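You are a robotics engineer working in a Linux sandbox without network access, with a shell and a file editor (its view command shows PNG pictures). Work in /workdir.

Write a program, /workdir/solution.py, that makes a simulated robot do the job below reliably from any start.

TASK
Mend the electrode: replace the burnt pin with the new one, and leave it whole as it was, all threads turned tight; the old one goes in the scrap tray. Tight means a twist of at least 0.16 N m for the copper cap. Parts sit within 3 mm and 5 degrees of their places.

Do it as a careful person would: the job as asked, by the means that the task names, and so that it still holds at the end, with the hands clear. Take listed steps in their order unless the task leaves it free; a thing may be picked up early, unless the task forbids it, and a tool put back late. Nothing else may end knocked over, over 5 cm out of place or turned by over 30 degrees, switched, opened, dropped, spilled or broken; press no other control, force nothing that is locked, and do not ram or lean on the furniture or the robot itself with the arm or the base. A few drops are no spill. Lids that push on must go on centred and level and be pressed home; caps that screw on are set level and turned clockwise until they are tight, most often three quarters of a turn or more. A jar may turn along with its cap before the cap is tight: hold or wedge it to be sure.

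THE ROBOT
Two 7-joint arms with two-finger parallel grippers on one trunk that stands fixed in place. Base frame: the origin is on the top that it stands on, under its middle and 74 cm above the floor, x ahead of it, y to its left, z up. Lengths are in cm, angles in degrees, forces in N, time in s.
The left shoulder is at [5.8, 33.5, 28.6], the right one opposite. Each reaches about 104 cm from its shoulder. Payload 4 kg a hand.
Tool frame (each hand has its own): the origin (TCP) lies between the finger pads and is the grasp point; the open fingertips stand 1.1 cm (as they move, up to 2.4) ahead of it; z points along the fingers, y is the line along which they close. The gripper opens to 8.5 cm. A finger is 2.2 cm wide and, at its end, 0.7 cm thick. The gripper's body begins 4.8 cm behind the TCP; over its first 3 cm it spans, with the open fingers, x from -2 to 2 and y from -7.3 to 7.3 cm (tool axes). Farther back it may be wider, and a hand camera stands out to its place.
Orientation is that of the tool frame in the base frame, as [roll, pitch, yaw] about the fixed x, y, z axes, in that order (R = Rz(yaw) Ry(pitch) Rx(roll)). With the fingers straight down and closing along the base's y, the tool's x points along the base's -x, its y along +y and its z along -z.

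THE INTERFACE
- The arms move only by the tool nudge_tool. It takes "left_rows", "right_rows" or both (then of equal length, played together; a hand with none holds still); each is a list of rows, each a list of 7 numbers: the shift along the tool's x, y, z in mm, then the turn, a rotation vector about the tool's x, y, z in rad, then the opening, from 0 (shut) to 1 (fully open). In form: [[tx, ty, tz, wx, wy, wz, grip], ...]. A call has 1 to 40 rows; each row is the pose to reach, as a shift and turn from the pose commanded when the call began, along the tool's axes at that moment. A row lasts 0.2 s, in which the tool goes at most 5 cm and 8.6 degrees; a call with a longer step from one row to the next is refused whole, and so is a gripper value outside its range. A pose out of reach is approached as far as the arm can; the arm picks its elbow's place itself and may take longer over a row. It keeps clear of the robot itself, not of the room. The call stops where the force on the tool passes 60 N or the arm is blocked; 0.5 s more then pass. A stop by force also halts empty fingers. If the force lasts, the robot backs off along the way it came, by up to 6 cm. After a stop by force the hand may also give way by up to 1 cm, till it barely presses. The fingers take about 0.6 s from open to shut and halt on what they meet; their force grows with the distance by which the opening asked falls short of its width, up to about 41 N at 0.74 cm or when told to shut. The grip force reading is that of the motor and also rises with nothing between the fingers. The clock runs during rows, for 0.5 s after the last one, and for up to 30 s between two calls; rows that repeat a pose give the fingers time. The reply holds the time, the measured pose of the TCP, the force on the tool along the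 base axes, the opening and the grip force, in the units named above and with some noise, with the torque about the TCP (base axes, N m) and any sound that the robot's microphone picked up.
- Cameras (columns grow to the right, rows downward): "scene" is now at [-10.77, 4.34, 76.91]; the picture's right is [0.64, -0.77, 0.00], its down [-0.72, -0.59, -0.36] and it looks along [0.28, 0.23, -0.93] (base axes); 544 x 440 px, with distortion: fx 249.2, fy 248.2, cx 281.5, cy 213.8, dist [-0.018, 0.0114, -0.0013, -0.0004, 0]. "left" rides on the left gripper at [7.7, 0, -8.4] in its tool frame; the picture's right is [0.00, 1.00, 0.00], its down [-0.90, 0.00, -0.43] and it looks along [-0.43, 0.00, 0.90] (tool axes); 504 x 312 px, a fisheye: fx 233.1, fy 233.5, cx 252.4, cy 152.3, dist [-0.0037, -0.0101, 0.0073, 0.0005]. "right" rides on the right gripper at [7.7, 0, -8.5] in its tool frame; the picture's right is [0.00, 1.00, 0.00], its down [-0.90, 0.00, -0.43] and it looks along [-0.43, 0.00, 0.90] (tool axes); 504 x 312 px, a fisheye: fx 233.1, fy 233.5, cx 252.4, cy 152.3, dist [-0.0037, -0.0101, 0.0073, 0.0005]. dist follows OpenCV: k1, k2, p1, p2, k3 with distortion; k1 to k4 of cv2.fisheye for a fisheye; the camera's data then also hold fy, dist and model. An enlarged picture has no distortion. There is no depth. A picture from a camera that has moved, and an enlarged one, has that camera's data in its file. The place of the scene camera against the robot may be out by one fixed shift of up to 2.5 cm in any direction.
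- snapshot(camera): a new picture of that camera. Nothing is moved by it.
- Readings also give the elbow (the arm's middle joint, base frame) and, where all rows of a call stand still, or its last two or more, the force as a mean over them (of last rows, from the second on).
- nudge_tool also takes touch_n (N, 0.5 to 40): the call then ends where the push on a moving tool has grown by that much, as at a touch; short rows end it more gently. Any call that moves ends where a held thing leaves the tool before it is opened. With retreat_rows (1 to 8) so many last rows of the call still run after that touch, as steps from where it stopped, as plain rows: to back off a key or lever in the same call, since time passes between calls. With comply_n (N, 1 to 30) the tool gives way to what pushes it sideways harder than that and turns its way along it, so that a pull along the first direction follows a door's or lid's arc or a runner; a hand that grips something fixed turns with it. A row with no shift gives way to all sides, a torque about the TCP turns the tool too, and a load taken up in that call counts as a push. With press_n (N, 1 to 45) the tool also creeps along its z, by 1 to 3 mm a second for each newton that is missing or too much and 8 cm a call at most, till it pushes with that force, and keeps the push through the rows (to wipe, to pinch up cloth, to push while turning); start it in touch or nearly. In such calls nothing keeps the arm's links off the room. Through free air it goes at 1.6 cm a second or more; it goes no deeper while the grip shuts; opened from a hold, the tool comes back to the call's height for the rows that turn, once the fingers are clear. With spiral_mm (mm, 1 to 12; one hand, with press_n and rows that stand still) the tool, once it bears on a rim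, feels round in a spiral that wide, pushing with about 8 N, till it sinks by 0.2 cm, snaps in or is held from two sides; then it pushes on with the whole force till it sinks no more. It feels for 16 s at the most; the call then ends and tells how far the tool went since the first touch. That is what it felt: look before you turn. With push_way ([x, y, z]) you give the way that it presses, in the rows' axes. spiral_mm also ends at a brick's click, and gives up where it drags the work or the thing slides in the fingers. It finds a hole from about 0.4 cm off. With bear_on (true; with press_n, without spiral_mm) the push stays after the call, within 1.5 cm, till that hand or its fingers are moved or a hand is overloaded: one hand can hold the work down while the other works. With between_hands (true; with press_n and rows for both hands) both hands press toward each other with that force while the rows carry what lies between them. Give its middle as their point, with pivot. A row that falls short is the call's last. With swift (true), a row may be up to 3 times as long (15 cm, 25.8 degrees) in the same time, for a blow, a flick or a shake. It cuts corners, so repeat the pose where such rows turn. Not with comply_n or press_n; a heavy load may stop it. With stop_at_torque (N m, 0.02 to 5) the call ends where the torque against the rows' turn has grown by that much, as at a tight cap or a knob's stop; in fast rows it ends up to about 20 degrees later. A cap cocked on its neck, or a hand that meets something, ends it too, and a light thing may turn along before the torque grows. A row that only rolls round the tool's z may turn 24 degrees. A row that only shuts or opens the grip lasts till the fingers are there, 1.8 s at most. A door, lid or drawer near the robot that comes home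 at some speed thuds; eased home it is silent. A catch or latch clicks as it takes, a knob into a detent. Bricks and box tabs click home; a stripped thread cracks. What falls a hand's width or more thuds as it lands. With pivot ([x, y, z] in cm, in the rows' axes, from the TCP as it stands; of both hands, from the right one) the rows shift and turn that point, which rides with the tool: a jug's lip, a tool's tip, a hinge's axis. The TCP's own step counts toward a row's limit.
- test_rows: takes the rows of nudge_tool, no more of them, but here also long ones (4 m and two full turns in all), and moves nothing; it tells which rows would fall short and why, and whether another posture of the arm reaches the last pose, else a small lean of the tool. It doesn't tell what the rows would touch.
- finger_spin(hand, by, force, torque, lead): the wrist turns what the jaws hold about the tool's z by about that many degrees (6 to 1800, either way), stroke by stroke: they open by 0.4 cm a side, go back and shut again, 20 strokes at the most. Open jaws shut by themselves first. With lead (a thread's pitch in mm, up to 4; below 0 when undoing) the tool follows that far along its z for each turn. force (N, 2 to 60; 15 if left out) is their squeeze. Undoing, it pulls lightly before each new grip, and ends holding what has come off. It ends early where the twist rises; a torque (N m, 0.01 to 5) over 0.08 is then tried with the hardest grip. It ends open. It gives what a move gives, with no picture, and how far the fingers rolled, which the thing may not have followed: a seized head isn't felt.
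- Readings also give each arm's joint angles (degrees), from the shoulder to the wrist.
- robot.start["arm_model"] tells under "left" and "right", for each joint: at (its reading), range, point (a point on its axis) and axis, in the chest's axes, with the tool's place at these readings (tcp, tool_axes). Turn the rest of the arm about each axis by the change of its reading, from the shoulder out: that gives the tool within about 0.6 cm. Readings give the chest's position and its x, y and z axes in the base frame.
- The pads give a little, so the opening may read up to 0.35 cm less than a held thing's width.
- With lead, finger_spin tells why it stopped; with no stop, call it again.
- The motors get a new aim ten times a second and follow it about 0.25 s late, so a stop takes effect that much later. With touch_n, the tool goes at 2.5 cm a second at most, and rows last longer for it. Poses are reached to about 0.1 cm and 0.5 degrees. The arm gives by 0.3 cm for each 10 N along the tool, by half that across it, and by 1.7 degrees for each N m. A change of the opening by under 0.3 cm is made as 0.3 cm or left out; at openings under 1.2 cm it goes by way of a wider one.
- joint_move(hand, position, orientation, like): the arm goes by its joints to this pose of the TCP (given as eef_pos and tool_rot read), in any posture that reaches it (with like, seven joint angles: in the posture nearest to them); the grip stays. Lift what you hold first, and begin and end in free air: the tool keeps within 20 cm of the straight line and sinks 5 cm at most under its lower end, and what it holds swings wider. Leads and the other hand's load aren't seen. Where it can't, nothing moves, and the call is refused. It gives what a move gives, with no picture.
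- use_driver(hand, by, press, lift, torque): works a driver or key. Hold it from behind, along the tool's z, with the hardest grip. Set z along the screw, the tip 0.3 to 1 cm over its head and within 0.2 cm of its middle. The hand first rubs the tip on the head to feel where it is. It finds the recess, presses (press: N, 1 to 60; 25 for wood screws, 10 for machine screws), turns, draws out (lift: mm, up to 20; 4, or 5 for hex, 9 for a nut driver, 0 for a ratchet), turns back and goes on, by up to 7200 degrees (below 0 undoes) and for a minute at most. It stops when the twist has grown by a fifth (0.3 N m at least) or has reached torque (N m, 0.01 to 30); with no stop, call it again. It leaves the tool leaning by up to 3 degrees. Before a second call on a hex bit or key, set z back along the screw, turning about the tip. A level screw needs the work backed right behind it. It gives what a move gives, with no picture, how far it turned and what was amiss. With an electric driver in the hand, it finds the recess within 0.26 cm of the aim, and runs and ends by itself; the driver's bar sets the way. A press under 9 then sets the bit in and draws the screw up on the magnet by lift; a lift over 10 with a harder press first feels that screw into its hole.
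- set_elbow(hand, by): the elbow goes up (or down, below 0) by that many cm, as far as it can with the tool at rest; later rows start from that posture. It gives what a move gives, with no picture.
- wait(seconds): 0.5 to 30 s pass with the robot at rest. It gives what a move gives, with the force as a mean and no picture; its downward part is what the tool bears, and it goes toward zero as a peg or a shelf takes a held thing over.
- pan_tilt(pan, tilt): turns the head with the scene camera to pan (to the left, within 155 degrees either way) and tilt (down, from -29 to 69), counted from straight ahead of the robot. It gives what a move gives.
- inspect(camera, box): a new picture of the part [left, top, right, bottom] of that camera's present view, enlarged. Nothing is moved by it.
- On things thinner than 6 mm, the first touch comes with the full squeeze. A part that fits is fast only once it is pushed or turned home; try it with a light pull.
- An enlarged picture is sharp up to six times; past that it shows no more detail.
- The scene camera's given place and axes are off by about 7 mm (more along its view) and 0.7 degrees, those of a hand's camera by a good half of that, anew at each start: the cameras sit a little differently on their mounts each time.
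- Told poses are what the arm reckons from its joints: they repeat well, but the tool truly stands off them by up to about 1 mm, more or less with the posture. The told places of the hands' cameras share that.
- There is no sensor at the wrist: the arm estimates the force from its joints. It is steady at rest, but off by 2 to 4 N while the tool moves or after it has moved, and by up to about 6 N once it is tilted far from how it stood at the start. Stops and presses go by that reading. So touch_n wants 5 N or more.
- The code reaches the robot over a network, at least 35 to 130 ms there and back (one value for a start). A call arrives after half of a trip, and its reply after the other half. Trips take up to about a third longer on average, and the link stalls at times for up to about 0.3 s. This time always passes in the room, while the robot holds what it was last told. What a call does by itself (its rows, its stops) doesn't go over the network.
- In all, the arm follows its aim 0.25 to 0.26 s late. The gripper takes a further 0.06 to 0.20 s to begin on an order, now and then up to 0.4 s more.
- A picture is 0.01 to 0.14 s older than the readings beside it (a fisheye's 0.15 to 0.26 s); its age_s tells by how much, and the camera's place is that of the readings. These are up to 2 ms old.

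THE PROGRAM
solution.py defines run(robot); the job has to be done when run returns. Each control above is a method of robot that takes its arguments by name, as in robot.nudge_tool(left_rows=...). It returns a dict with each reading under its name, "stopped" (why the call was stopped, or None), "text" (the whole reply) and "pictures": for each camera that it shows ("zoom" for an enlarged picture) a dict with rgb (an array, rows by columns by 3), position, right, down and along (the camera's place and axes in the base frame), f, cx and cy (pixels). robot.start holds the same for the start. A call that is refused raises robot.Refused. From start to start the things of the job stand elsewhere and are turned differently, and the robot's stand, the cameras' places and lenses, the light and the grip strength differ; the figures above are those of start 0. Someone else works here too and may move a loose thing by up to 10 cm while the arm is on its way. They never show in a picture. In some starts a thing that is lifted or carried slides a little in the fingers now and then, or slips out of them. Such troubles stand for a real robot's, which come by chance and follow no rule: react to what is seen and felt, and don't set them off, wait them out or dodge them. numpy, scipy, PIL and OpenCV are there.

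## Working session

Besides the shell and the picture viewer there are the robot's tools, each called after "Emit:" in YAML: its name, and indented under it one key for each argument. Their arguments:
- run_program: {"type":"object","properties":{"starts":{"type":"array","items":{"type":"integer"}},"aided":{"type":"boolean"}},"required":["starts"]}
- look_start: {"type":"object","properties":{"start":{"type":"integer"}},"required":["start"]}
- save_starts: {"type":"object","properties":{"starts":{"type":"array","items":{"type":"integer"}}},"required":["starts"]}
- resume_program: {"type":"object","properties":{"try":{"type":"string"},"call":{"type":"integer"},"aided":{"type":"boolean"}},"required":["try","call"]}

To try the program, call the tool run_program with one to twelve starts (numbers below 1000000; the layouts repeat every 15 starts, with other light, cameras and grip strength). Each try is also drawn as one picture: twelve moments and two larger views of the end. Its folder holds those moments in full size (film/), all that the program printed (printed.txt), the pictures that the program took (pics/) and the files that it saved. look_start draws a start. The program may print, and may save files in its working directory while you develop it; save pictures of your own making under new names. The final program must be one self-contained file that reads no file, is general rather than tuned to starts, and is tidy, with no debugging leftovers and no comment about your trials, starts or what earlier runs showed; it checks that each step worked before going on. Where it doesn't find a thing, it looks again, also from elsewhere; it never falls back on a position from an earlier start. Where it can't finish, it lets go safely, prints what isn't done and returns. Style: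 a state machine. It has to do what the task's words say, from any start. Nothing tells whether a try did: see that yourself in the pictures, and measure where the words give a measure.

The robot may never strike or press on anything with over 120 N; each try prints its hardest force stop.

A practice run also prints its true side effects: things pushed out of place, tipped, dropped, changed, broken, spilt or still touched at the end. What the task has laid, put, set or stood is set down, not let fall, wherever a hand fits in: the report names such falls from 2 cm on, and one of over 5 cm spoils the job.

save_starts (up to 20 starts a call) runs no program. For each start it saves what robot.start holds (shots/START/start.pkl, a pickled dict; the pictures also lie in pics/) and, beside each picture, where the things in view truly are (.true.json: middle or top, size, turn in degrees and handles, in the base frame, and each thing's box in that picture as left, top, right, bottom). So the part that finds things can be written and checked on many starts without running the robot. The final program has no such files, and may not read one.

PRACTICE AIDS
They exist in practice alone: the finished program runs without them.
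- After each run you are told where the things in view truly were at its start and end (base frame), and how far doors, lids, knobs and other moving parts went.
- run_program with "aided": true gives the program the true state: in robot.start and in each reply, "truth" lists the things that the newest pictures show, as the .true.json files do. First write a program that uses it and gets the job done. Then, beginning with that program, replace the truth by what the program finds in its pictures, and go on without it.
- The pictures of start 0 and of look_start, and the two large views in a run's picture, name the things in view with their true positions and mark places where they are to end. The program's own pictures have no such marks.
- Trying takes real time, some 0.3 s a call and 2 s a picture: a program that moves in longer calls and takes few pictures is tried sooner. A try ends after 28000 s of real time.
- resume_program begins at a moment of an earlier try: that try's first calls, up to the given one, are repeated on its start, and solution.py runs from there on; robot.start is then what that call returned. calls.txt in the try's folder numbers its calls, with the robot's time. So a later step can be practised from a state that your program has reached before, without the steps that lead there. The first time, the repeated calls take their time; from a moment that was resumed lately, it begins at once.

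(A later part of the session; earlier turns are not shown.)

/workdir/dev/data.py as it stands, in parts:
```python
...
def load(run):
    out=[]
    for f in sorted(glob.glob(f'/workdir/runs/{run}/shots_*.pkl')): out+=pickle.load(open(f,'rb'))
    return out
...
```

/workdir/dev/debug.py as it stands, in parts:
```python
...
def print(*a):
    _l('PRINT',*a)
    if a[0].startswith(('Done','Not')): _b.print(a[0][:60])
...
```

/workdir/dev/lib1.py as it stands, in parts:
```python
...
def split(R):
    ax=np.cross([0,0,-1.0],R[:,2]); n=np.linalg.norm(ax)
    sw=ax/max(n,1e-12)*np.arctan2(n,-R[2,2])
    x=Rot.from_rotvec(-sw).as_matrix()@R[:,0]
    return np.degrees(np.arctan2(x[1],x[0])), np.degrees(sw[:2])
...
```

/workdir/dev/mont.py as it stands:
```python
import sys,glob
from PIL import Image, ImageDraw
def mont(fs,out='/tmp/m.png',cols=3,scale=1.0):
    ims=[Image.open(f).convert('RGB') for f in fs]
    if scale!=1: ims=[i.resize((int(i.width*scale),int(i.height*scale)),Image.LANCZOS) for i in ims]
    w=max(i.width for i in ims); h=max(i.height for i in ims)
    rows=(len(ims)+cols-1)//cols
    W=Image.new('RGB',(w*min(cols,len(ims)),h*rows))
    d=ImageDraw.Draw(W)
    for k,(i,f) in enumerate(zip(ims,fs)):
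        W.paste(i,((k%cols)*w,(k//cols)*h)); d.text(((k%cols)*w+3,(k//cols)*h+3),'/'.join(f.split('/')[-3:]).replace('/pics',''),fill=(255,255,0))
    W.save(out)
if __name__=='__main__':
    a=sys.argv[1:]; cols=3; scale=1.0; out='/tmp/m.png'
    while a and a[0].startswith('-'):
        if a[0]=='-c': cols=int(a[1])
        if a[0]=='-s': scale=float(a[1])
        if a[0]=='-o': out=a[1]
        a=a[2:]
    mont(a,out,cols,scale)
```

```bash
cd /workdir/dev; cp bak/final_v6.py ../solution.py; for d in ../runs/044_*; do echo == $d; grep -E "^(PRINT|REFUSED|Trace|[A-Za-z]*Error)" $d/log.txt | grep -v ": dropped" | sed 's/PRINT //' | cut -c1-110; done
```

```text
== ../runs/044_start0
DROP burnt pin [18.66 26.07 9.26] az 84 lean 46
  truth burnt pin [17.8, 24.5, 2.9] 90
  pick makeshift True lean 30 right w 2.72
take_new: neither hand can get at the new pin
take_new: neither hand can get at the new pin
Not finished: the new pin is not in the electrode; the cap is not screwed on tight.
== ../runs/044_start13
DROP burnt pin [16.00 -8.75 10.23] az -50 lean 18
  truth burnt pin [16.8, -9.8, 2.8] 0
  pick makeshift False lean 30 left w 0.96
DROP new pin [19.07 9.79 10.56] az 226 lean -13
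  truth pin [22.4, 12.8, 0.7] 90
  pick makeshift False lean 45 left w 0.96
DROP copper cap [19.58 -4.15 6.27] az -31 lean -2
  truth copper cap [22.9, -1.8, 1.5] 90
  pick makeshift False lean -15 left w 3.44
Done: the new pin is in, the cap is tight and the burnt pin lies in the scrap tray.
== ../runs/044_start14
DROP burnt pin [10.79 -8.61 9.57] az 236 lean -4
  truth burnt pin [18.0, -11.6, 1.1] 90
DROP new pin [19.04 12.96 9.61] az 239 lean -17
  truth pin [20.0, 13.9, 2.8] 0
DROP copper cap [17.68 -5.46 6.99] az -63 lean 16
  truth copper cap [17.5, -4.7, 2.7] 63
take_cap: the copper cap is nowhere to be seen
take_cap: the copper cap is nowhere to be seen
Not finished: the cap is not screwed on tight.
== ../runs/044_start2
DROP burnt pin [19.70 5.96 10.10] az -49 lean 2
  truth burnt pin [19.8, 5.9, 2.8] 0
  pick makeshift False lean 30 right w 0.92
REFUSED joint_move it found no way there; nothing moved
scrap: the right arm fell short of its aim
REFUSED joint_move it found no way there; nothing moved
scrap: the right arm fell short of its aim
REFUSED joint_move it found no way there; nothing moved
scrap: the right arm fell short of its aim
REFUSED joint_move it found no way there; nothing moved
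scrap: the right arm fell short of its aim
REFUSED joint_move it found no way there; nothing moved
scrap: the right arm fell short of its aim
REFUSED joint_move it found no way there; nothing moved
While stopping: the right arm fell short of its aim
REFUSED joint_move it found no way there; nothing moved
While stopping: the right arm fell short of its aim
REFUSED joint_move it found no way there; nothing moved
While stopping: the right arm fell short of its aim
Not finished: the burnt pin is not in the scrap tray; the new pin is not in the electrode; the cap is not scre
== ../runs/044_start7
DROP burnt pin [15.75 24.56 8.35] az 14 lean -30
  truth burnt pin [17.1, 26.2, 0.7] 90
take_burnt: neither hand can get at the burnt pin
take_burnt: neither hand can get at the burnt pin
Not finished: the burnt pin is not in the scrap tray; the new pin is not in the electrode; the cap is not scre
== ../runs/044_start9
DROP burnt pin [19.64 28.15 7.57] az 146 lean 53
  truth burnt pin [26.5, 32.9, 0.7] 90
take_burnt: neither hand can get at the burnt pin
take_burnt: neither hand can get at the burnt pin
Not finished: the burnt pin is not in the scrap tray; the new pin is not in the electrode; the cap is not scre
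```

```bash
cd /workdir/runs; for s in 7 9; do echo "== $s"; awk '/DROP/{f=1} f' 044_start$s/log.txt | grep -v "^      off" | cut -c1-210 | awk '!/test/{print;c=0} /test/{c++; if(c<=3)print}' | head -42; done; diff <(cat ../dev/bak/v4/[a-e]_*.py) ../solution.py | grep -c '^[<>]'
```

```text
== 7
PRINT DROP burnt pin [15.75 24.56 8.35] az 14 lean -30
  112 t177 nudge r[15.71 24.57 8.38] az13.9 ln-29.9 F[-0 -1 3] Tz-0.04 w2.40 gf0 J[52 70 -48 50 17 83 -69] 
  113 t180 wait r[15.71 24.57 8.38] az13.9 ln-29.9 F[-0 -1 3] Tz-0.04 w2.40 gf0 J[52 70 -48 50 17 83 -69] 
  114 t182 nudge r[15.71 24.57 8.37] az13.9 ln-29.9 F[-0 -1 3] Tz-0.04 w0.00 gf30 J[52 70 -48 50 17 83 -69] 
  115 snapshot
PRINT   truth burnt pin [17.1, 26.2, 0.7] 90
PRINT scrap: dropped
STATE recover
STATE take_burnt
  test every row is in reach
  test every row is in reach
  118 t184 nudge r[15.74 24.56 17.97] az13.9 ln-29.9 F[-1 -0 2] Tz0.06 w0.00 gf30 J[54 64 -50 44 15 94 -72] 
  119 t186 nudge r[15.32 2.72 18.03] az13.5 ln-0.1 F[-1 0 -0] Tz-0.12 w0.00 gf30 J[38 25 -50 110 23 55 -85] 
  120 snapshot
  test right hand would fall short: row 3, 4, 5 (row 3: the arm would meet the other arm; short by 0.7 cm and 0.0 degrees; no clear posture reaches the last pose from here; it d
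  test right hand would fall short: row 4, 5, 6, 7 (row 4: the arm would meet the other arm; short by 0.7 cm and 0.0 degrees; no clear posture reaches the last pose from here; i
  test right hand would fall short: row 3, 4, 5 (row 3: the arm would meet the other arm; short by 1.0 cm and 3.0 degrees; no clear posture reaches the last pose from here; it d
  128 t189 nudge r[16.54 14.59 17.95] az13.5 ln0.2 F[1 -2 0] Tz-0.05 w0.00 gf30 J[51 39 -45 88 29 66 -88] 
  129 snapshot
  130 inspect
FIT 12 see_on_electrode PIN q0.20 [14.67 18.11 7.96] tilt 1.6 yaw 0  ERR [-7.70 -6.69 7.96] tilt 0 pin 0.2s
FIT 13 see_on_electrode PIN q0.64 [15.21 17.59 9.52] tilt 27.7 yaw 89  ERR [-5.79 -7.27 9.20] tilt 0 pin 1.6s
   colour burnt pin False light 0.52
  131 inspect
FIT 14 identify PIN q0.23 [16.64 25.45 0.00] tilt 0.0 yaw 0  ERR [-0.46 -0.75 2.10] tilt 90 burnt pin 0.2s
FIT 15 identify PIN q0.79 [14.44 25.28 0.70] tilt 90.1 yaw 114  ERR [-0.09 0.21 -0.00] tilt 90 burnt pin 1.4s
   colour burnt pin True light 0.26
  132 t194 nudge r[16.53 14.58 17.96] az13.5 ln0.2 F[1 -2 0] Tz-0.05 w2.68 gf0 J[51 39 -45 88 29 66 -88] 
  test every row is in reach
  134 t197 nudge r[16.49 14.64 24.00] az13.6 ln0.2 F[-0 -0 1] Tz0.10 w2.68 gf0 J[51 35 -46 82 26 74 -85] 
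  135 t203 joint r[29.96 -61.99 34.00] az-39.8 ln-0.2 F[0 1 1] Tz-0.12 w2.68 gf0 J[-56 9 -7 90 1 81 10] 
  136 t209 joint l[25.99 -0.03 28.00] az0.1 ln0.1 F[-1 -1 1] Tz0.18 w8.52 gf0 J[56 12 -3 97 1 70 -60] 
  137 t210 nudge l[26.01 -0.00 28.00] az0.2 ln0.0 F[-1 -1 1] Tz0.18 w8.52 gf0 J[56 12 -3 98 1 70 -59] 
  138 inspect
  139 inspect
FIT 16 calibrate OPEN_PADS q0.98 [-0.05 -0.16 0.12] tilt 0.2 yaw 0  0.5s
  test every row is in reach
  141 t214 nudge l[15.87 20.54 18.00] az0.2 ln0.1 F[-1 0 2] Tz0.14 w8.52 gf0 J[50 -10 -1 142 -0 48 -51] 
  142 snapshot
  143 inspect
FIT 17 recheck PIN q0.81 [14.57 25.00 0.71] tilt 89.7 yaw 114  ERR [0.04 -0.07 0.02] tilt 90 burnt pin 0.2s
  144 t216 nudge l[15.87 20.53 18.00] az0.2 ln0.0 F[-1 0 2] Tz0.14 w2.68 gf0 J[50 -10 -1 142 -0 48 -51] 
== 9
PRINT DROP burnt pin [19.64 28.15 7.57] az 146 lean 53
  111 t182 nudge r[19.69 28.12 7.60] az146.2 ln52.6 F[2 -2 1] Tz-0.09 w2.53 gf0 J[24 93 -88 74 47 56 63] 
  112 t186 wait r[19.69 28.12 7.59] az146.2 ln52.6 F[2 -3 1] Tz-0.10 w2.53 gf0 J[24 93 -88 74 47 56 63] 
  113 t187 nudge r[19.69 28.11 7.59] az146.2 ln52.6 F[2 -3 1] Tz-0.08 w0.00 gf24 J[24 93 -88 74 47 56 63] 
  114 snapshot
PRINT   truth burnt pin [26.5, 32.9, 0.7] 90
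PRINT scrap: dropped
STATE recover
STATE take_burnt
  test every row is in reach
  test every row is in reach
  117 t190 nudge r[19.65 28.12 17.97] az146.2 ln52.6 F[1 -4 2] Tz-0.37 w0.00 gf25 J[25 84 -94 73 44 62 58] 
  118 t193 nudge r[15.52 2.44 18.06] az145.9 ln0.0 F[0 1 -1] Tz0.03 w0.00 gf25 J[25 44 -83 111 48 70 21] 
  119 snapshot
  test every row is in reach
  121 t196 nudge r[17.19 25.56 17.93] az85.9 ln-0.1 F[2 -1 -1] Tz0.08 w0.00 gf24 J[57 56 -56 61 44 82 -19] 
  122 snapshot
  123 inspect
FIT 16 identify PIN q0.22 [24.88 34.77 0.00] tilt 0.0 yaw 0  ERR [-1.62 1.87 2.10] tilt 90 burnt pin 0.2s
FIT 17 identify PIN q0.81 [25.05 35.42 0.70] tilt 89.9 yaw 29  ERR [-0.10 0.07 0.00] tilt 90 burnt pin 1.3s
   colour burnt pin True light 0.28
  124 t200 nudge r[17.17 25.57 17.93] az85.9 ln-0.1 F[2 -1 -1] Tz0.09 w2.69 gf0 J[57 56 -56 61 44 82 -18] 
  test every row is in reach
  126 t202 nudge r[17.12 25.55 24.03] az85.9 ln-0.1 F[0 -0 -0] Tz0.05 w2.69 gf0 J[59 53 -56 54 41 90 -15] 
  127 t208 joint r[29.98 -62.02 34.03] az-40.1 ln-0.2 F[-0 -1 -1] Tz0.04 w2.69 gf0 J[-57 10 -7 90 1 81 9] 
  128 t214 joint l[25.95 -0.02 28.01] az0.1 ln-0.2 F[1 0 2] Tz0.02 w8.51 gf0 J[56 13 -2 97 0 70 -59] 
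  129 t215 nudge l[25.99 0.00 28.02] az0.1 ln-0.2 F[1 0 2] Tz0.02 w8.51 gf0 J[56 13 -2 97 0 70 -59] 
  130 inspect
  131 inspect
FIT 18 calibrate OPEN_PADS q0.97 [-0.08 -0.45 -0.23] tilt 0.1 yaw -0  0.5s
  test every row is in reach
  133 t220 nudge l[25.18 35.43 17.92] az0.0 ln0.0 F[1 -0 -0] Tz0.03 w8.51 gf0 J[25 -6 30 139 4 47 2] 
  134 snapshot
  135 inspect
FIT 19 recheck PIN q0.87 [25.16 35.33 0.69] tilt 90.0 yaw 29  ERR [0.02 -0.02 -0.01] tilt 90 burnt pin 0.2s
  136 t222 nudge l[25.19 35.42 17.92] az0.0 ln0.1 F[1 -0 -0] Tz0.03 w2.71 gf0 J[25 -6 30 139 4 47 2] 
PRINT take_burnt: neither hand can get at the burnt pin
STATE recover
STATE take_burnt
  test every row is in reach
  138 t225 nudge l[25.16 35.43 23.95] az0.0 ln0.1 F[0 0 0] Tz-0.05 w2.69 gf0 J[28 -14 28 130 7 62 -4] 
  139 t230 joint l[29.96 62.01 34.01] az40.0 ln0.0 F[0 -1 1] Tz0.01 w2.69 gf0 J[-56 9 -6 90 1 80 9] 
204
```

```bash
cd /workdir/runs; f(){ ls $1/pics/*_right.png $1/pics/*_left.png | sort -t/ -k3 | tail -$2; }; python3 ../dev/mont.py -c 3 -s 0.9 $(f 044_start7 3) $(f 044_start9 3) $(f 044_start0 3)
```

```text
(no output)
```

View /tmp/m.png

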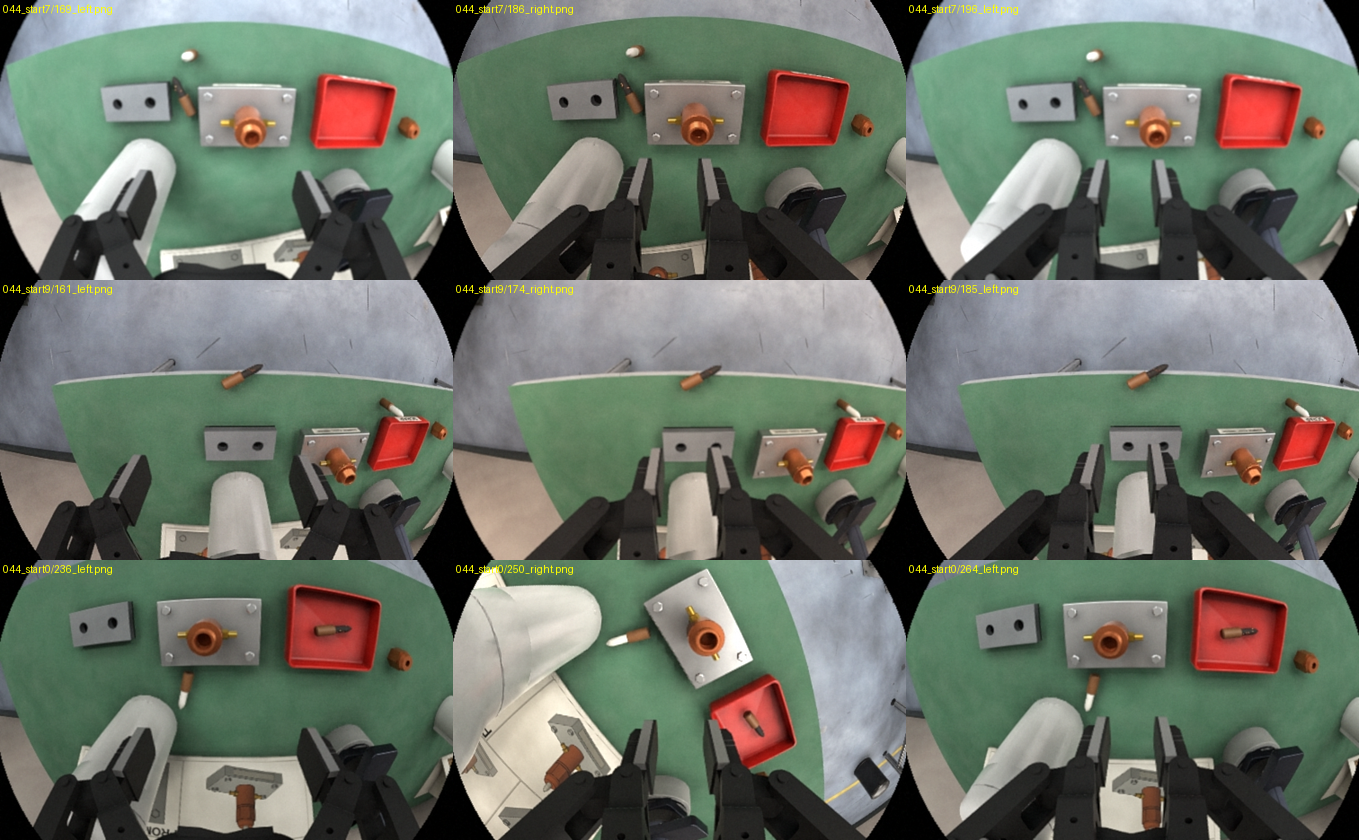

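```bash
cd /workdir/runs; awk '/pick makeshift/{f=1} f' 044_start2/log.txt | grep -v "^      off" | cut -c1-260 | head -22; echo; grep -B12 "pick makeshift" 044_start2/log.txt | grep -v "^      off" | cut -c1-150; cat ../dev/sweep.py | head -50; grep -h "slipped" */printed.txt */log.txt 2>/dev/null | sort | uniq -c
```

```text
PRINT   pick makeshift False lean 30 right w 0.92
STATE scrap
  test every row is in reach
  test every row is in reach
  148 t210 nudge r[19.79 5.34 17.98] az80.0 ln30.2 F[1 2 -0] Tz-0.05 w0.92 gf38 J[55 10 -10 134 141 -9 -127] 
  149 t213 nudge r[15.65 -8.09 17.98] az79.9 ln0.0 F[0 0 -0] Tz-0.05 w0.92 gf38 J[106 5 40 129 175 -47 -162] 
  150 snapshot
  test every row is in reach
  152 t215 nudge r[15.64 -8.13 24.01] az80.0 ln0.1 F[0 1 0] Tz0.12 w0.92 gf38 J[168 10 112 122 170 -62 -151] 
REFUSED joint_move it found no way there; nothing moved
  153 t218 nudge r[24.21 -1.36 27.29] az14.2 ln0.1 F[-1 1 -0] Tz-0.04 w0.92 gf38 J[119 42 104 104 139 -89 -175] >> right hand out of reach, approached as far as the arm can: row 10 (row 10: the arm would meet the robot's body; short by 1.2 cm and 7.0 degrees)
  154 t219 nudge r[24.20 -1.38 27.29] az14.3 ln0.1 F[-1 1 -0] Tz-0.04 w0.92 gf38 J[119 42 104 104 139 -89 -175] >> right hand out of reach, approached as far as the arm can: row 1 (row 1: the arm would meet the robot's body; short by 1.2 cm and 7.0 degrees)
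  155 t219 nudge r[24.20 -1.38 27.29] az14.3 ln0.1 F[-1 1 -0] Tz-0.05 w0.92 gf38 J[119 42 104 104 139 -89 -175] >> right hand out of reach, approached as far as the arm can: row 1 (row 1: the arm would meet the robot's body; short by 1.2 cm and 7.0 degrees)
PRINT scrap: the right arm fell short of its aim
STATE recover
STATE scrap
REFUSED joint_move it found no way there; nothing moved
  156 t220 nudge r[24.21 -1.38 27.29] az14.3 ln0.1 F[-1 1 -0] Tz-0.05 w0.92 gf38 J[119 42 104 104 139 -89 -175] >> right hand out of reach, approached as far as the arm can: row 1 (row 1: the arm would meet the robot's body; short by 1.2 cm and 7.0 degrees)
  157 t221 nudge r[24.20 -1.38 27.29] az14.3 ln0.1 F[-1 1 -0] Tz-0.05 w0.92 gf38 J[119 42 104 104 139 -89 -175] >> right hand out of reach, approached as far as the arm can: row 1 (row 1: the arm would meet the robot's body; short by 1.2 cm and 7.0 degrees)
  158 t222 nudge r[24.20 -1.38 27.29] az14.3 ln0.1 F[-1 1 -0] Tz-0.05 w0.92 gf38 J[119 42 104 104 139 -89 -175] >> right hand out of reach, approached as far as the arm can: row 1 (row 1: the arm would meet the robot's body; short by 1.2 cm and 7.0 degrees)
PRINT scrap: the right arm fell short of its aim
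STATE recover

  140 t200 nudge r[19.70 5.41 9.20] az80.1 ln29.8 F[2 2 1] Tz0.20 w2.68 gf0 J[34 32 -40 139 141 19 -124] 
  141 t205 nudge r[19.78 5.42 5.53] az80.0 ln30.1 F[1 2 1] Tz0.05 w2.68 gf0 J[35 42 -41 141 146 30 -126] touch_n 
  142 inspect
FIT 15 recheck PIN q0.84 [19.86 6.06 0.00] tilt 0.0 yaw 0  ERR [0.06 0.16 0.00] tilt 0 burnt pin 0.2s
  143 t206 nudge r[19.77 5.42 5.53] az80.0 ln30.1 F[1 2 1] Tz0.05 w0.92 gf38 J[35 42 -41 141 146 30 -126] 
  144 t208 nudge r[19.76 5.42 9.12] az80.0 ln30.1 F[-0 2 0] Tz-0.03 w0.92 gf38 J[34 33 -41 140 140 21 -123] 
  145 inspect
FIT 0 in_fingers PIN q1.00 slid 0.00 grasp [-2.21 0.00 5.11] slant 30.1 ERR [0.06 0.27 0.05] tilt 0 burnt pin
PRINT   pick makeshift False lean 30 right w 0.92
import sys,types,numpy as np,time
from multiprocessing import Pool
exec(''.join(open(f'/workdir/dev/src/{n}').read() for n in ['a_geometry.py','b_vision.py','c_bench.py','d_arm.py','e_job.py']))
class A(Arm):
    def __init__(s,name):
        s.name=name; s.base=ARM_BASES[name]; s.side=1 if name=='right' else -1; s.aim=Pose([22,0,18],tool_axes(0)); s.load=None; s.mount=Pose([7.7,0,-8.4]); s.w=4.7
    width=property(lambda s:s.w)
    def grip(s,o): s.w=o
    def move(s,*a): pass
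    def reaches(s,poses): return all(np.linalg.norm((p(-28*UP)-s.base)[:2])>21 and np.linalg.norm((p(-28*UP))[:2]-[-4,0])>10 for p in poses)
def one(seed):
    rng=np.random.default_rng(seed)
    h=Handler.__new__(Handler); h.failed_grips=[]
    h.cap, h.burnt, h.new = Cap("copper cap"), Pin("burnt pin", False), Pin("new pin", True)
    b=h.bench=Bench([h.cap,h.burnt,h.new]); E=np.array([(14.5,18,0),(14.5,8,0),(19.5,23,0),(14.5,-2,0),(14.5,18,0)][seed%5],float)
    b.electrode=Pose(E); b.tray=Pose(E+[1,-16,0]); h.burnt.pose=Pose(E+UP*PIN_SEAT)
    stand=Block(Pose(E+[2,15,0]),(2.5,4.5),0,1.6)
    b.bare=(stand.beside(b.CELLS)>0.3); b.clearance=b.STEP*cv2.distanceTransform(b.bare.astype(np.uint8),cv2.DIST_L2,5)
    part=h.cap if sys.argv[1]=='cap' else h.new
    while True:
        k=rng.choice(3,p=[.3,.5,.2]) if part is h.cap else 1
        R=turn(UP*rng.uniform(0,360))@turn([90.*k,0,0]); p=E+np.append(rng.normal(0,1,2)*[7,10],0)
        if p[0]>E[0]+10 or p[0]<0: continue
        top=b.supports(p)[0]; mid=R@(UP*part.shape.length/2)
        part.pose=Pose(p-mid*[1,1,0]+UP*(top-(part.shape.cloud@R[2]).min()),R)
        c=np.vstack([part.cloud(),part.middle()])+UP*0.05
        if min(k.distance(c).min() for k in b.blocks(part)+[stand]+[Block(Pose(q),(0,0),4.6,30) for q in (*ARM_BASES.values(),(0,0,0))])>0.0: break
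    t=time.time(); kinds=[]
    gb=h.go_best
    def g(*a): kinds.append(1); return gb(*a)
    h.go_best=g
    for n in ('right','left'):
        h.arm=A(n)
        if h.go_best(h.grips(part,False),part) or h.go_best(h.grips(part,True),part): return len(kinds),k,part.middle()-E,E,time.time()-t,bearing(part.pose.axis)
    return 0,k,part.middle()-E,E,time.time()-t,bearing(part.pose.axis)
if __name__=='__main__':
    res=Pool().map(one,range(int(sys.argv[2])))
    print(Counter(r[0] for r in res),'time max %.0f'%max(r[4] for r in res))
    for r in res:
        if r[0]==0: print('stance',r[1],'rel',r[2].round(1),'abs',(r[2]+r[3]).round(1),'brg %.0f'%r[5])
      1 PRINT While stopping: the copper cap slipped out of the fingers
      6 PRINT put_cap: the copper cap slipped out of the fingers
      4 PRINT take_cap: the copper cap slipped out of the fingers
      2 PRINT unscrew: the copper cap slipped out of the fingers
      2 put_cap: the copper cap slipped out of the fingers
      2 take_cap: the copper cap slipped out of the fingers
      1 unscrew: the copper cap slipped out of the fingers
```

```bash
cd /workdir; sed -n 146,156p runs/044_start2/calls.txt; grep -l "put_cap: the copper cap slipped" runs/*/printed.txt runs/*/log.txt; cat > dev/jm.py <<'E'
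import numpy as np
from scipy.spatial.transform import Rotation
def axes(az): return Rotation.from_euler('z',az,degrees=True).as_matrix()@np.diag([1.,-1,-1])
def run(robot):
    r=robot.start; print(r['right_eef_pos'],r['right_joint angles'])
    base=np.array([5.8,-33.5,0])
    def go(p,az,like=True):
        b=np.degrees(np.arctan2(p[1]-base[1],p[0]-base[0]))
        kw=dict(like=[b,20,0,90,0,70,az-b]) if like else {}
        try:
            r=robot.joint_move(hand='right',position=p,orientation=Rotation.from_matrix(axes(az)).as_euler('xyz',degrees=True).tolist(),**kw)
            print('ok',p,az,like,r['right_joint angles'],r['clock']); return True
        except robot.Refused as e: print('no',p,az,like,e); return False
    for p,az in (([26,0,28],0),([26,0,28],80),([34,0,34],0),([40,-5,34],40),([45,-20,36],0),([45,-33,45],0)):
        if go(p,az): break
    else: go([40,-5,34],40,False)
    go([26,0,28],0)
E
cp dev/jm.py solution.py
```

```text
146 208.6 s test_rows
147 208.7 s test_rows
148 210.4 s nudge_tool
149 212.8 s nudge_tool
150 212.8 s snapshot
151 213.0 s test_rows
152 215.2 s nudge_tool
153 217.8 s nudge_tool
154 218.6 s nudge_tool
155 219.3 s nudge_tool
156 220.1 s nudge_tool
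runs/024_start12/printed.txt
runs/025_start17/printed.txt
runs/024_start12/log.txt
runs/025_start17/log.txt
runs/027_start14/log.txt
runs/028_start2/log.txt
runs/033_start2/log.txt
runs/033_start8/log.txt
```

Emit:
resume_program:
  try: "044_start2"
  call: 152

```text
start 2: the program ran to its end; ended at 220 s after 8 calls; force stops 0; side effects: le pin old is still touched; picture: runs/045_start2/film.png
truly, at the start (base frame, cm): pin middle [19.6, 3.3, 2.8], turned -126.0 degrees; copper cap middle [14.5, 8.0, 8.5], turned 90.0 degrees; burnt pin middle [14.5, 8.0, 9.1], turned 90.0 degrees; scrap top [15.5, -8.0, 0.4], turned 90.0 degrees; scrap tray middle [15.5, -8.0, 1.4], turned 90.0 degrees; pin stand middle [16.5, 23.0, 0.8], turned 90.0 degrees
truly, at the end (base frame, cm): pin middle [19.6, 3.3, 2.8], turned -126.0 degrees; copper cap middle [8.5, 19.6, 1.8], turned -170.0 degrees; burnt pin middle [39.3, -5.6, 31.3], turned -101.0 degrees; scrap top [15.5, -8.0, 0.4], turned 90.0 degrees; scrap tray middle [15.5, -8.0, 1.4], turned 90.0 degrees
[15.65, -8.13, 24.01] [168.2, 9.7, 111.9, 122.3, 169.7, -61.6, -151.2]
no [26, 0, 28] 0 True it found no way there; nothing moved
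no [26, 0, 28] 80 True it found no way there; nothing moved
no [34, 0, 34] 0 True it found no way there; nothing moved
no [40, -5, 34] 40 True it found no way there; nothing moved
no [45, -20, 36] 0 True it found no way there; nothing moved
no [45, -33, 45] 0 True it found no way there; nothing moved
ok [40, -5, 34] 40 False [86.2, 39.3, 91.7, 80.5, 140.2, -98.6, -140.8] 219.8
no [26, 0, 28] 0 True it found no way there; nothing moved
```

```bash
cd /workdir; cp dev/bak/final_v6.py solution.py; cd dev; nproc; time python3 sweep.py pin 200 | tail -40; time python3 sweep.py cap 200 | tail -30
```

```text
2multiprocessing.pool.RemoteTraceback: 
"""
Traceback (most recent call last):
  File "/workdir/dev/sweep.py", line 34, in one
    if h.go_best(h.grips(part,False),part) or h.go_best(h.grips(part,True),part): return len(kinds),k,part.middle()-E,E,time.time()-t,bearing(part.pose.axis)
       ~~~~~~~~~^^^^^^^^^^^^^^^^^^^^^^^^^^
  File "/workdir/dev/sweep.py", line 30, in g
    def g(*a): kinds.append(1); return gb(*a)
                                       ~~^^^^
  File "<string>", line 1056, in go_best
  File "<string>", line 783, in wrist_flipped
AttributeError: 'A' object has no attribute 'reply'
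"""

The above exception was the direct cause of the following exception:

Traceback (most recent call last):
  File "/workdir/dev/sweep.py", line 37, in <module>
    res=Pool().map(one,range(int(sys.argv[2])))
AttributeError: 'A' object has no attribute 'reply'

real	0m0.410s
user	0m0.491s
sys	0m0.062s
multiprocessing.pool.RemoteTraceback: 
"""
Traceback (most recent call last):
  File "/workdir/dev/sweep.py", line 34, in one
    if h.go_best(h.grips(part,False),part) or h.go_best(h.grips(part,True),part): return len(kinds),k,part.middle()-E,E,time.time()-t,bearing(part.pose.axis)
       ~~~~~~~~~^^^^^^^^^^^^^^^^^^^^^^^^^^
  File "/workdir/dev/sweep.py", line 30, in g
    def g(*a): kinds.append(1); return gb(*a)
                                       ~~^^^^
  File "<string>", line 1056, in go_best
  File "<string>", line 783, in wrist_flipped
AttributeError: 'A' object has no attribute 'reply'
"""

The above exception was the direct cause of the following exception:

Traceback (most recent call last):
  File "/workdir/dev/sweep.py", line 37, in <module>
    res=Pool().map(one,range(int(sys.argv[2])))
AttributeError: 'A' object has no attribute 'reply'

real	0m0.308s
user	0m0.434s
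sys	0m0.042s
```

```bash
cd /workdir; cat > dev/jm.py <<'E'
import numpy as np
from scipy.spatial.transform import Rotation
def turn(v): return Rotation.from_rotvec(np.radians(v)).as_matrix()
def axes(az,lean=0): return turn([0,0,az])@turn([0,-lean,0])@np.diag([1.,-1,-1])
def run(robot):
    r=robot.start; print(r['right_eef_pos'],r['right_joint angles'])
    print({k:v for k,v in r.get('arm_model',{}).get('right',{}).items()})
    base=np.array([5.8,-33.5,0])
    def go(p,az,lean=0,like=None):
        kw=dict(like=like) if like else {}
        try:
            r=robot.joint_move(hand='right',position=p,orientation=Rotation.from_matrix(axes(az,lean)).as_euler('xyz',degrees=True).tolist(),**kw)
            print('ok',p,az,lean,like,r['right_joint angles'],r['clock']); return True
        except robot.Refused as e: print('no',p,az,lean,like,e); return False
    usual=[40,10,0,100,0,70,0]
    go([50,0,36],37,45,[37,0,0,125,0,10,0]) or go([50,0,36],37,45)
    go([26,0,28],0,0,[59,20,0,90,0,70,-59]) or go([50,0,36],37,45,[37,0,0,125,0,10,0])
    go([26,0,28],0,0,[59,20,0,90,0,70,-59])
E
cp dev/jm.py solution.py
```

```text
(no output)
```

Emit:
resume_program:
  try: "044_start2"
  call: 152

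```text
start 2: the program ran to its end; ended at 215 s after 5 calls; force stops 0; side effects: le pin old is still touched; picture: runs/046_start2/film.png
truly, at the start (base frame, cm): pin middle [19.6, 3.3, 2.8], turned -126.0 degrees; copper cap middle [14.5, 8.0, 8.5], turned 90.0 degrees; burnt pin middle [14.5, 8.0, 9.1], turned 90.0 degrees; scrap top [15.5, -8.0, 0.4], turned 90.0 degrees; scrap tray middle [15.5, -8.0, 1.4], turned 90.0 degrees; pin stand middle [16.5, 23.0, 0.8], turned 90.0 degrees
truly, at the end (base frame, cm): pin middle [19.6, 3.3, 2.8], turned -126.0 degrees; copper cap middle [8.5, 19.6, 1.8], turned -170.0 degrees; burnt pin middle [15.5, -9.1, 21.4], turned -61.0 degrees; scrap top [15.5, -8.0, 0.4], turned 90.0 degrees; scrap tray middle [15.5, -8.0, 1.4], turned 90.0 degrees; pin stand middle [16.5, 23.0, 0.8], turned 90.0 degrees; electrode leaflet middle [-22.1, 11.3, 13.3], turned 84.0 degrees
[15.65, -8.13, 24.01] [168.2, 9.7, 111.9, 122.3, 169.7, -61.6, -151.2]
{'at': [12.47, 23.45, -28.49, 80.54, 11.16, 78.81, 138.93], 'range': [[-175.0, 175.0], [-126.0, 126.0], [-175.0, 175.0], [2.0, 145.0], [-175.0, 175.0], [-117.0, 117.0], [-175.0, 175.0]], 'point': [[6.0, -33.0, -12.83], [6.12, -33.52, 0.0], [14.43, -32.34, 19.3], [22.21, -30.05, 38.73], [37.22, -16.11, 34.8], [45.03, -9.26, 32.74], [45.02, -9.25, 16.0]], 'axis': [[0.0, 0.0, 1.0], [-0.2159, 0.9764, 0.0], [-0.3885, -0.0859, -0.9174], [-0.617, 0.7637, 0.1898], [-0.7389, -0.6452, 0.1941], [-0.6577, 0.7533, -0.0001], [0.0, 0.0001, 1.0]], 'slides': [False, False, False, False, False, False, False], 'tcp': [45.02, -9.25, 1.79], 'tool_axes': [[-1.0, -0.001, 0.0], [-0.001, 1.0, -0.0001], [0.0, -0.0001, -1.0]]}
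no [50, 0, 36] 37 45 [37, 0, 0, 125, 0, 10, 0] it found no way there; nothing moved
no [50, 0, 36] 37 45 None it found no way there; nothing moved
no [26, 0, 28] 0 0 [59, 20, 0, 90, 0, 70, -59] it found no way there; nothing moved
no [50, 0, 36] 37 45 [37, 0, 0, 125, 0, 10, 0] it found no way there; nothing moved
no [26, 0, 28] 0 0 [59, 20, 0, 90, 0, 70, -59] it found no way there; nothing moved
```

```bash
cd /workdir; cp dev/bak/final_v6.py solution.py; cd dev; sed -i 's/^    width=property(lambda s:s.w)/    width=property(lambda s:s.w); wrist_flipped=False/' sweep.py; time python3 sweep.py pin 120 | tail -40; time python3 sweep.py cap 120 | tail -30; python3 -c "
import pickle,glob
s=pickle.load(open(glob.glob('../shots/0/start.pkl')[0],'rb'))
m=s['arm_model']['right']
print(m if not isinstance(m,dict) else {k:([ (j['range']) for j in v] if k=='joints' else v) for k,v in m.items()})" | cut -c1-900
```

```text
Counter({1: 60, 2: 42, 0: 18}) time max 19
stance 1 rel [ -6.9 -15.7   0.7] abs [7.6 2.3 0.7] brg -151
stance 1 rel [  2.4 -11.6   1.1] abs [16.9  6.4  1.1] brg 29
stance 1 rel [ 0.9 -2.3  2.9] abs [15.4 -4.3  2.9] brg -143
stance 1 rel [ -4.6 -18.3   0.7] abs [14.9  4.7  0.7] brg 26
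stance 1 rel [-8.8 25.7  0.7] abs [ 5.7 43.7  0.7] brg -89
stance 1 rel [ -3.2 -13.1   1.1] abs [16.3  9.9  1.1] brg 163
stance 1 rel [-7.3  7.5  0.7] abs [12.2 30.5  0.7] brg -171
stance 1 rel [-3.3  6.7  0.7] abs [11.2 24.7  0.7] brg -167
stance 1 rel [ -2.3 -11.    1.1] abs [12.2 -3.   1.1] brg -10
stance 1 rel [  4.6 -11.1   1.1] abs [24.1 11.9  1.1] brg 21
stance 1 rel [-7.1  9.1  0.7] abs [ 7.4 27.1  0.7] brg 47
stance 1 rel [ -7.4 -14.5   0.7] abs [7.1 3.5 0.7] brg -125
stance 1 rel [-8.2 25.5  0.7] abs [ 6.3 43.5  0.7] brg 124
stance 1 rel [-2.2  0.1  2.9] abs [12.3 18.1  2.9] brg 61
stance 1 rel [  5.1 -13.1   1.1] abs [19.6 -5.1  1.1] brg 12
stance 1 rel [-8.7  5.6  0.7] abs [5.8 3.6 0.7] brg -110
stance 1 rel [ -4.2 -21.1   0.7] abs [ 10.3 -23.1   0.7] brg 14
stance 1 rel [  6.7 -15.2   0.7] abs [21.2 -7.2  0.7] brg -40
Counter({1: 69, 2: 41, 0: 8, 4: 2}) time max 7
stance 1 rel [-10.5  22.5   1.5] abs [ 4.  40.5  1.5] brg -166
stance 1 rel [-11.8  21.9   1.5] abs [ 2.7 39.9  1.5] brg -100
stance 1 rel [ 1.3 -8.7  1.5] abs [15.8  9.3  1.5] brg 104
stance 1 rel [-13.3 -19.4   1.5] abs [6.2 3.6 1.5] brg -179
stance 1 rel [-7.  -3.1  1.5] abs [ 7.5 -5.1  1.5] brg -130
stance 0 rel [-7.4  4.4  1.8] abs [7.1 2.4 1.8] brg 0
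stance 0 rel [-14.1  -4.8   1.8] abs [ 0.4 -6.8  1.8] brg 0
stance 1 rel [-5.1  9.2  1.5] abs [ 9.4 27.2  1.5] brg 127
{'at': [46.87, 23.92, -1.51, 82.12, 0.66, 73.96, 131.52], 'range': [[-175.0, 175.0], [-126.0, 126.0], [-175.0, 175.0], [2.0, 145.0], [-175.0, 175.0], [-117.0, 117.0], [-175.0, 175.0]], 'point': [[6.0, -33.0, -12.83], [6.39, -33.37, 0.0], [12.69, -27.58, 19.23], [18.05, -20.93, 38.47], [30.86, -5.51, 32.72], [37.6, 2.11, 29.79], [37.6, 2.12, 13.05]], 'axis': [[0.0, 0.0, 1.0], [-0.7298, 0.6836, 0.0], [-0.2772, -0.296, -0.9141], [-0.7461, 0.6658, 0.0107], [-0.6377, -0.719, 0.2763], [-0.7482, 0.6635, -0.0004], [-0.0003, 0.0002, 1.0]], 'slides': [False, False, False, False, False, False, False], 'tcp': [37.6, 2.12, -1.16], 'tool_axes': [[-1.0, 0.0008, -0.0003], [0.0008, 1.0, -0.0002], [0.0003, -0.0002, -1.0]]}
real	0m59.058s
user	1m55.512s
sys	0m0.071s

real	1m9.966s
user	1m56.062s
sys	0m0.069s
```

```bash
cd /workdir/runs; python3 - <<'E'
import glob,re
for f in sorted(glob.glob('0[23-4]*/log.txt')):
    prev=None; n=0; first=None
    for l in open(f):
        m=re.search(r'^\s+(\d+) t\d+ (\w+) ([rl])(\[.*?\]) az(\S+) ln(\S+) .*J\[(.*?)\]',l)
        if not m: continue
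        J=list(map(int,m[7].split()))
        if prev and prev[1]==m[3]:
            if m[2]=='joint' and abs(prev[0][4])>100: print(f[:-8],'  unflip',prev[0],'->',J)
            if abs(J[4])>100 and abs(prev[0][4])<=100: print(f[:-8],'flip at',m[3],m[4],'az',m[5],'ln',m[6],prev[0],'->',J)
        prev=(J,m[3])
E
```

```text
032_start42 flip at r [16.06 0.81 5.81] az 120.0 ln 39.9 [-8, 67, -80, 139, 92, 27, -15] -> [-6, 75, -75, 140, 107, 30, -24]
044_start2 flip at r [19.90 5.25 10.18] az 80.0 ln 29.9 [59, 23, -16, 104, 7, 54, -127] -> [34, 30, -39, 139, 140, 16, -123]
```

```bash
cd /workdir/runs; python3 - <<'E'
import glob,re
for f in sorted(glob.glob('0[2-4]*/log.txt')):
    best=None; n=0; st=''
    for l in open(f):
        if l.startswith('STATE'): st=l.split()[1]
        m=re.search(r'^\s+(\d+) t\d+ (\w+) ([rl])(\[.*?\]) az(\S+) ln(\S+) .*J\[(.*?)\]',l)
        if not m: continue
        J=list(map(int,m[7].split())); n+=1
        if best is None or abs(J[4])>abs(best[0][4]): best=(J,m[3],m[4],m[5],m[6],st)
    if best and abs(best[0][4])>70: print(f[:-8],best)
E
grep -n "wrist_flipped" */solution.py | cut -d/ -f1 | cut -c1-3 | uniq -c; grep -l " J\[" */log.txt | cut -c1-3 | uniq -c | tr '\n' ' '
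```

```text
032_start38 ([28, 40, -46, 144, 79, 28, -44], 'r', '[17.50 -11.90 2.73]', '100.0', '0.1', 'stow_cap')
032_start39 ([29, 40, -45, 142, 75, 28, -40], 'r', '[17.53 -11.48 2.86]', '99.8', '-0.3', 'stow_cap')
032_start40 ([46, 73, -82, 73, 72, 87, 2], 'r', '[19.58 23.09 9.56]', '120.0', '0.0', 'tighten')
032_start41 ([35, 74, -93, 107, 74, 88, -22], 'r', '[14.50 8.05 9.54]', '120.6', '0.0', 'tighten')
032_start42 ([-6, 77, -74, 140, 110, 31, -24], 'r', '[16.12 0.77 4.88]', '120.0', '39.9', 'scrap')
033_start11 ([38, 37, -38, 137, 98, 16, -73], 'r', '[16.95 0.34 4.10]', '90.1', '14.9', 'take_cap')
033_start8 ([23, 71, -86, 145, 82, 72, -56], 'r', '[13.69 -11.57 2.84]', '109.5', '0.1', 'take_cap')
035_start2 ([35, 71, -90, 107, 72, 85, -21], 'r', '[14.57 8.00 9.58]', '120.3', '-0.1', 'tighten')
036_start13 ([23, 74, -95, 124, 75, 85, 13], 'l', '[17.04 1.26 7.45]', '-160.1', '0.1', 'take_new')
036_start4 ([69, 25, -21, 132, 84, 16, -99], 'r', '[12.78 8.07 10.43]', '68.4', '23.8', 'take_burnt')
036_start9 ([28, 74, -83, 120, 79, 76, -125], 'r', '[16.77 2.30 3.20]', '19.8', '0.0', 'scrap')
044_start13 ([48, 41, -50, 145, 81, 31, -99], 'l', '[8.63 10.05 2.81]', '-69.8', '-0.1', 'take_cap')
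044_start2 ([106, 5, 40, 129, 175, -47, -162], 'r', '[15.65 -8.09 17.98]', '79.9', '0.0', 'scrap')
044_start7 ([36, 41, -50, 145, 80, 31, -56], 'r', '[13.49 -11.44 2.88]', '99.9', '-0.5', 'stow_cap')
044_start9 ([33, 37, -39, 143, 75, 23, -59], 'r', '[17.49 -11.98 2.75]', '80.0', '-0.2', 'stow_cap')
     14 032
      8 033
      4 034
      2 035
      8 036
     12 039
     18 040
     24 041
     24 042
     12 044
      7 032       4 033       2 034       1 035       4 036       6 044 
```

```bash
cd /workdir; cat > dev/jm.py <<'E'
import numpy as np
from scipy.spatial.transform import Rotation
def turn(v): return Rotation.from_rotvec(np.radians(v)).as_matrix()
def run(robot):
    r=robot.start; print(r['right_eef_pos'],r['right_joint angles'],[k for k in r if 'chest' in k],r['chest position'])
    m=r['arm_model']['right']
    def fk(q):
        p,R=np.array(m['tcp']),np.array(m['tool_axes']).T
        for pt,ax,d in reversed(list(zip(m['point'],m['axis'],np.array(q)-m['at']))):
            T=turn(np.array(ax)*d); p=pt+T@(p-pt); R=T@R
        return p+r['chest position'],Rotation.from_matrix(R).as_euler('xyz',degrees=True)
    print(fk(r['right_joint angles']),r['right_tool_rot'])
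    for q in np.linspace(r['right_joint angles'],[59,20,0,90,0,70,-59],9)[1:]:
        p,e=fk(q)
        try:
            s=robot.joint_move(hand='right',position=p.tolist(),orientation=e.tolist(),like=q.tolist())
            print('ok',p.round(),q.round(),np.round(s['right_joint angles']),s['clock'],s['right_grip_width'])
        except robot.Refused as x: print('no',p.round(),q.round(),x)
E
cp dev/jm.py solution.py
```

```text
(no output)
```

Emit:
resume_program:
  try: "044_start2"
  call: 152

```text
start 2: the program ran to its end; ended at 230 s after 8 calls; force stops 0; side effects: le pin old is still touched; picture: runs/047_start2/film.png
truly, at the start (base frame, cm): pin middle [19.6, 3.3, 2.8], turned -126.0 degrees; copper cap middle [14.5, 8.0, 8.5], turned 90.0 degrees; burnt pin middle [14.5, 8.0, 9.1], turned 90.0 degrees; scrap top [15.5, -8.0, 0.4], turned 90.0 degrees; scrap tray middle [15.5, -8.0, 1.4], turned 90.0 degrees; pin stand middle [16.5, 23.0, 0.8], turned 90.0 degrees
truly, at the end (base frame, cm): pin middle [19.6, 3.3, 2.8], turned -126.0 degrees; copper cap middle [8.5, 19.6, 1.8], turned -170.0 degrees; burnt pin middle [27.7, 4.7, 23.7], turned -142.0 degrees; scrap top [15.5, -8.0, 0.4], turned 90.0 degrees; scrap tray middle [15.5, -8.0, 1.4], turned 90.0 degrees; pin stand middle [16.5, 23.0, 0.8], turned 90.0 degrees
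[15.65, -8.13, 24.01] [168.2, 9.7, 111.9, 122.3, 169.7, -61.6, -151.2] ['chest position', 'chest axes'] [0.0, -0.01, 28.57]
(array([15.67324857, -8.09211459, 24.012773  ]), array([-1.79998841e+02, -1.53923286e-01,  7.99010241e+01])) [-180.0, -0.1, 80.0]
ok [17.  7. 28.] [ 155.   11.   98.  118.  148.  -45. -140.] [ 153.   14.   99.  118.  144.  -48. -135.] 217.3 0.92
ok [22. 18. 34.] [ 141.   12.   84.  114.  127.  -29. -128.] [ 141.   12.   85.  114.  126.  -29. -127.] 219.0 0.92
ok [29. 23. 41.] [ 127.   14.   70.  110.  106.  -12. -117.] [ 127.   13.   70.  110.  107.  -12. -117.] 220.7 0.92
ok [38. 22. 44.] [ 114.   15.   56.  106.   85.    4. -105.] [ 113.   14.   55.  106.   94.    5. -114.] 222.6 0.92
ok [44. 17. 42.] [100.  16.  42. 102.  64.  21. -94.] [100.  16.  41. 102.  65.  21. -95.] 224.4 0.92
ok [45. 11. 36.] [ 86.  17.  28.  98.  42.  37. -82.] [ 87.  18.  29.  98.  42.  37. -82.] 226.2 0.92
ok [39.  6. 29.] [ 73.  19.  14.  94.  21.  54. -71.] [ 72.  19.  14.  94.  22.  54. -71.] 228.1 0.92
ok [29.  5. 26.] [ 59.  20.   0.  90.   0.  70. -59.] [ 59.  20.   0.  90.  -0.  70. -59.] 229.9 0.92
```

```bash
cd /workdir; cp dev/bak/final_v6.py solution.py; for d in runs/039* runs/04[0-2]*; do grep -c joint_move $d/calls.txt; done | sort | uniq -c
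```

```text
     32 2
      2 3
      5 4
```

```bash
cd /workdir; for d in runs/039* runs/04[0-2]*; do n=$(grep -c joint_move $d/calls.txt); [ $n -gt 2 ] && echo $d $(grep joint_move $d/calls.txt | cut -d' ' -f1,2 | tr '\n' ';'); done; grep -n "def swing_to" -B10 -A22 dev/src/d_arm.py | head -5; cat dev/ed.py; awk '/DROP burnt/{f=1} f' runs/044_start0/log.txt | grep -E "^(FIT|PRINT|STATE)" | cut -c1-140 | head -24
```

```text
runs/039_start102 1 8.5;2 18.9;128 195.3;
runs/039_start103 1 7.3;2 17.8;10 29.0;11 34.8;
runs/039_start104 1 7.4;2 18.2;10 29.5;11 35.3;
runs/041_start223 1 7.4;2 13.0;10 24.1;11 29.8;
runs/041_start224 1 7.6;2 18.5;10 29.8;11 35.6;
runs/042_start5030 1 8.3;2 19.0;130 203.4;
runs/042_start5038 1 7.4;2 17.6;10 28.8;11 34.6;
154-        self.play([self.aim] * 3)
155-
156-    def rise(self):
157-        """Goes up clear of the bench, aslant or turning if the arm can't go straight up."""
158-        top = self.aim.at_height(CLEAR_HEIGHT)
def sub(p,a,b,n=1):
    p='/workdir/dev/src/'+p; s=open(p).read()
    assert s.count(a)>=1,(p,a)
    assert n!=1 or s.count(a)==1,('many',p,a)
    open(p,'w').write(s.replace(a,b))
PRINT DROP burnt pin [18.66 26.07 9.26] az 84 lean 46
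PRINT   truth burnt pin [17.8, 24.5, 2.9] 90
PRINT scrap: dropped
STATE recover
STATE take_burnt
FIT 12 see_on_electrode PIN q0.04 [19.43 22.77 8.02] tilt 0.0 yaw 0  ERR [1.63 -1.73 7.92] tilt 90 burnt pin 0.1s
FIT 13 see_on_electrode PIN q0.30 [19.48 23.61 7.09] tilt 31.0 yaw 150  ERR [2.37 0.37 6.60] tilt 90 burnt pin 1.2s
FIT 14 identify PIN q0.32 [19.21 26.22 2.20] tilt 0.0 yaw 0  ERR [1.41 1.72 2.10] tilt 90 burnt pin 0.2s
FIT 15 identify PIN q0.85 [19.39 26.93 2.90] tilt 90.3 yaw -30  ERR [0.17 0.01 -0.02] tilt 90 burnt pin 1.4s
FIT 16 recheck PIN q0.79 [19.29 26.92 2.90] tilt 90.2 yaw -30  ERR [0.07 0.00 -0.01] tilt 90 burnt pin 0.2s
FIT 17 recheck PIN q0.83 [19.30 26.94 2.88] tilt 90.3 yaw -30  ERR [0.08 0.03 -0.04] tilt 90 burnt pin 0.2s
PRINT   pick makeshift True lean 30 right w 2.72
STATE scrap
STATE take_burnt
FIT 18 identify PIN q0.25 [13.59 26.06 0.00] tilt 0.0 yaw 0  ERR [2.19 -0.54 2.10] tilt 90 pin 0.2s
FIT 19 identify PIN q0.82 [14.14 25.72 0.70] tilt 90.4 yaw -107  ERR [0.07 -0.04 -0.02] tilt 90 pin 1.3s
FIT 20 identify PIN q0.57 [13.50 26.16 0.36] tilt 66.5 yaw -89  ERR [-0.47 -0.44 0.78] tilt 90 pin 2.6s
FIT 21 identify PIN q0.31 [9.01 12.00 0.00] tilt 0.0 yaw 0  ERR [-1.59 0.40 2.10] tilt 90 burnt pin 0.2s
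FIT 22 identify PIN q0.84 [8.41 13.39 0.69] tilt 90.1 yaw 51  ERR [-0.00 0.04 -0.01] tilt 90 burnt pin 1.3s
FIT 23 recheck PIN q0.85 [8.51 13.39 0.68] tilt 90.1 yaw 51  ERR [0.08 0.02 -0.03] tilt 90 burnt pin 0.2s
FIT 24 recheck PIN q0.84 [8.49 13.39 0.69] tilt 89.9 yaw 51  ERR [0.07 0.04 -0.01] tilt 90 burnt pin 0.2s
FIT 0 in_fingers PIN q1.00 slid 0.00 grasp [3.80 -0.00 1.79] slant -89.9 ERR [0.11 -0.07 -0.03] tilt 90 burnt pin
STATE scrap
FIT 0 in_fingers PIN q1.00 slid 0.00 grasp [3.80 -0.00 1.79] slant -89.9 ERR [0.10 -0.12 -0.01] tilt 90 burnt pin
```

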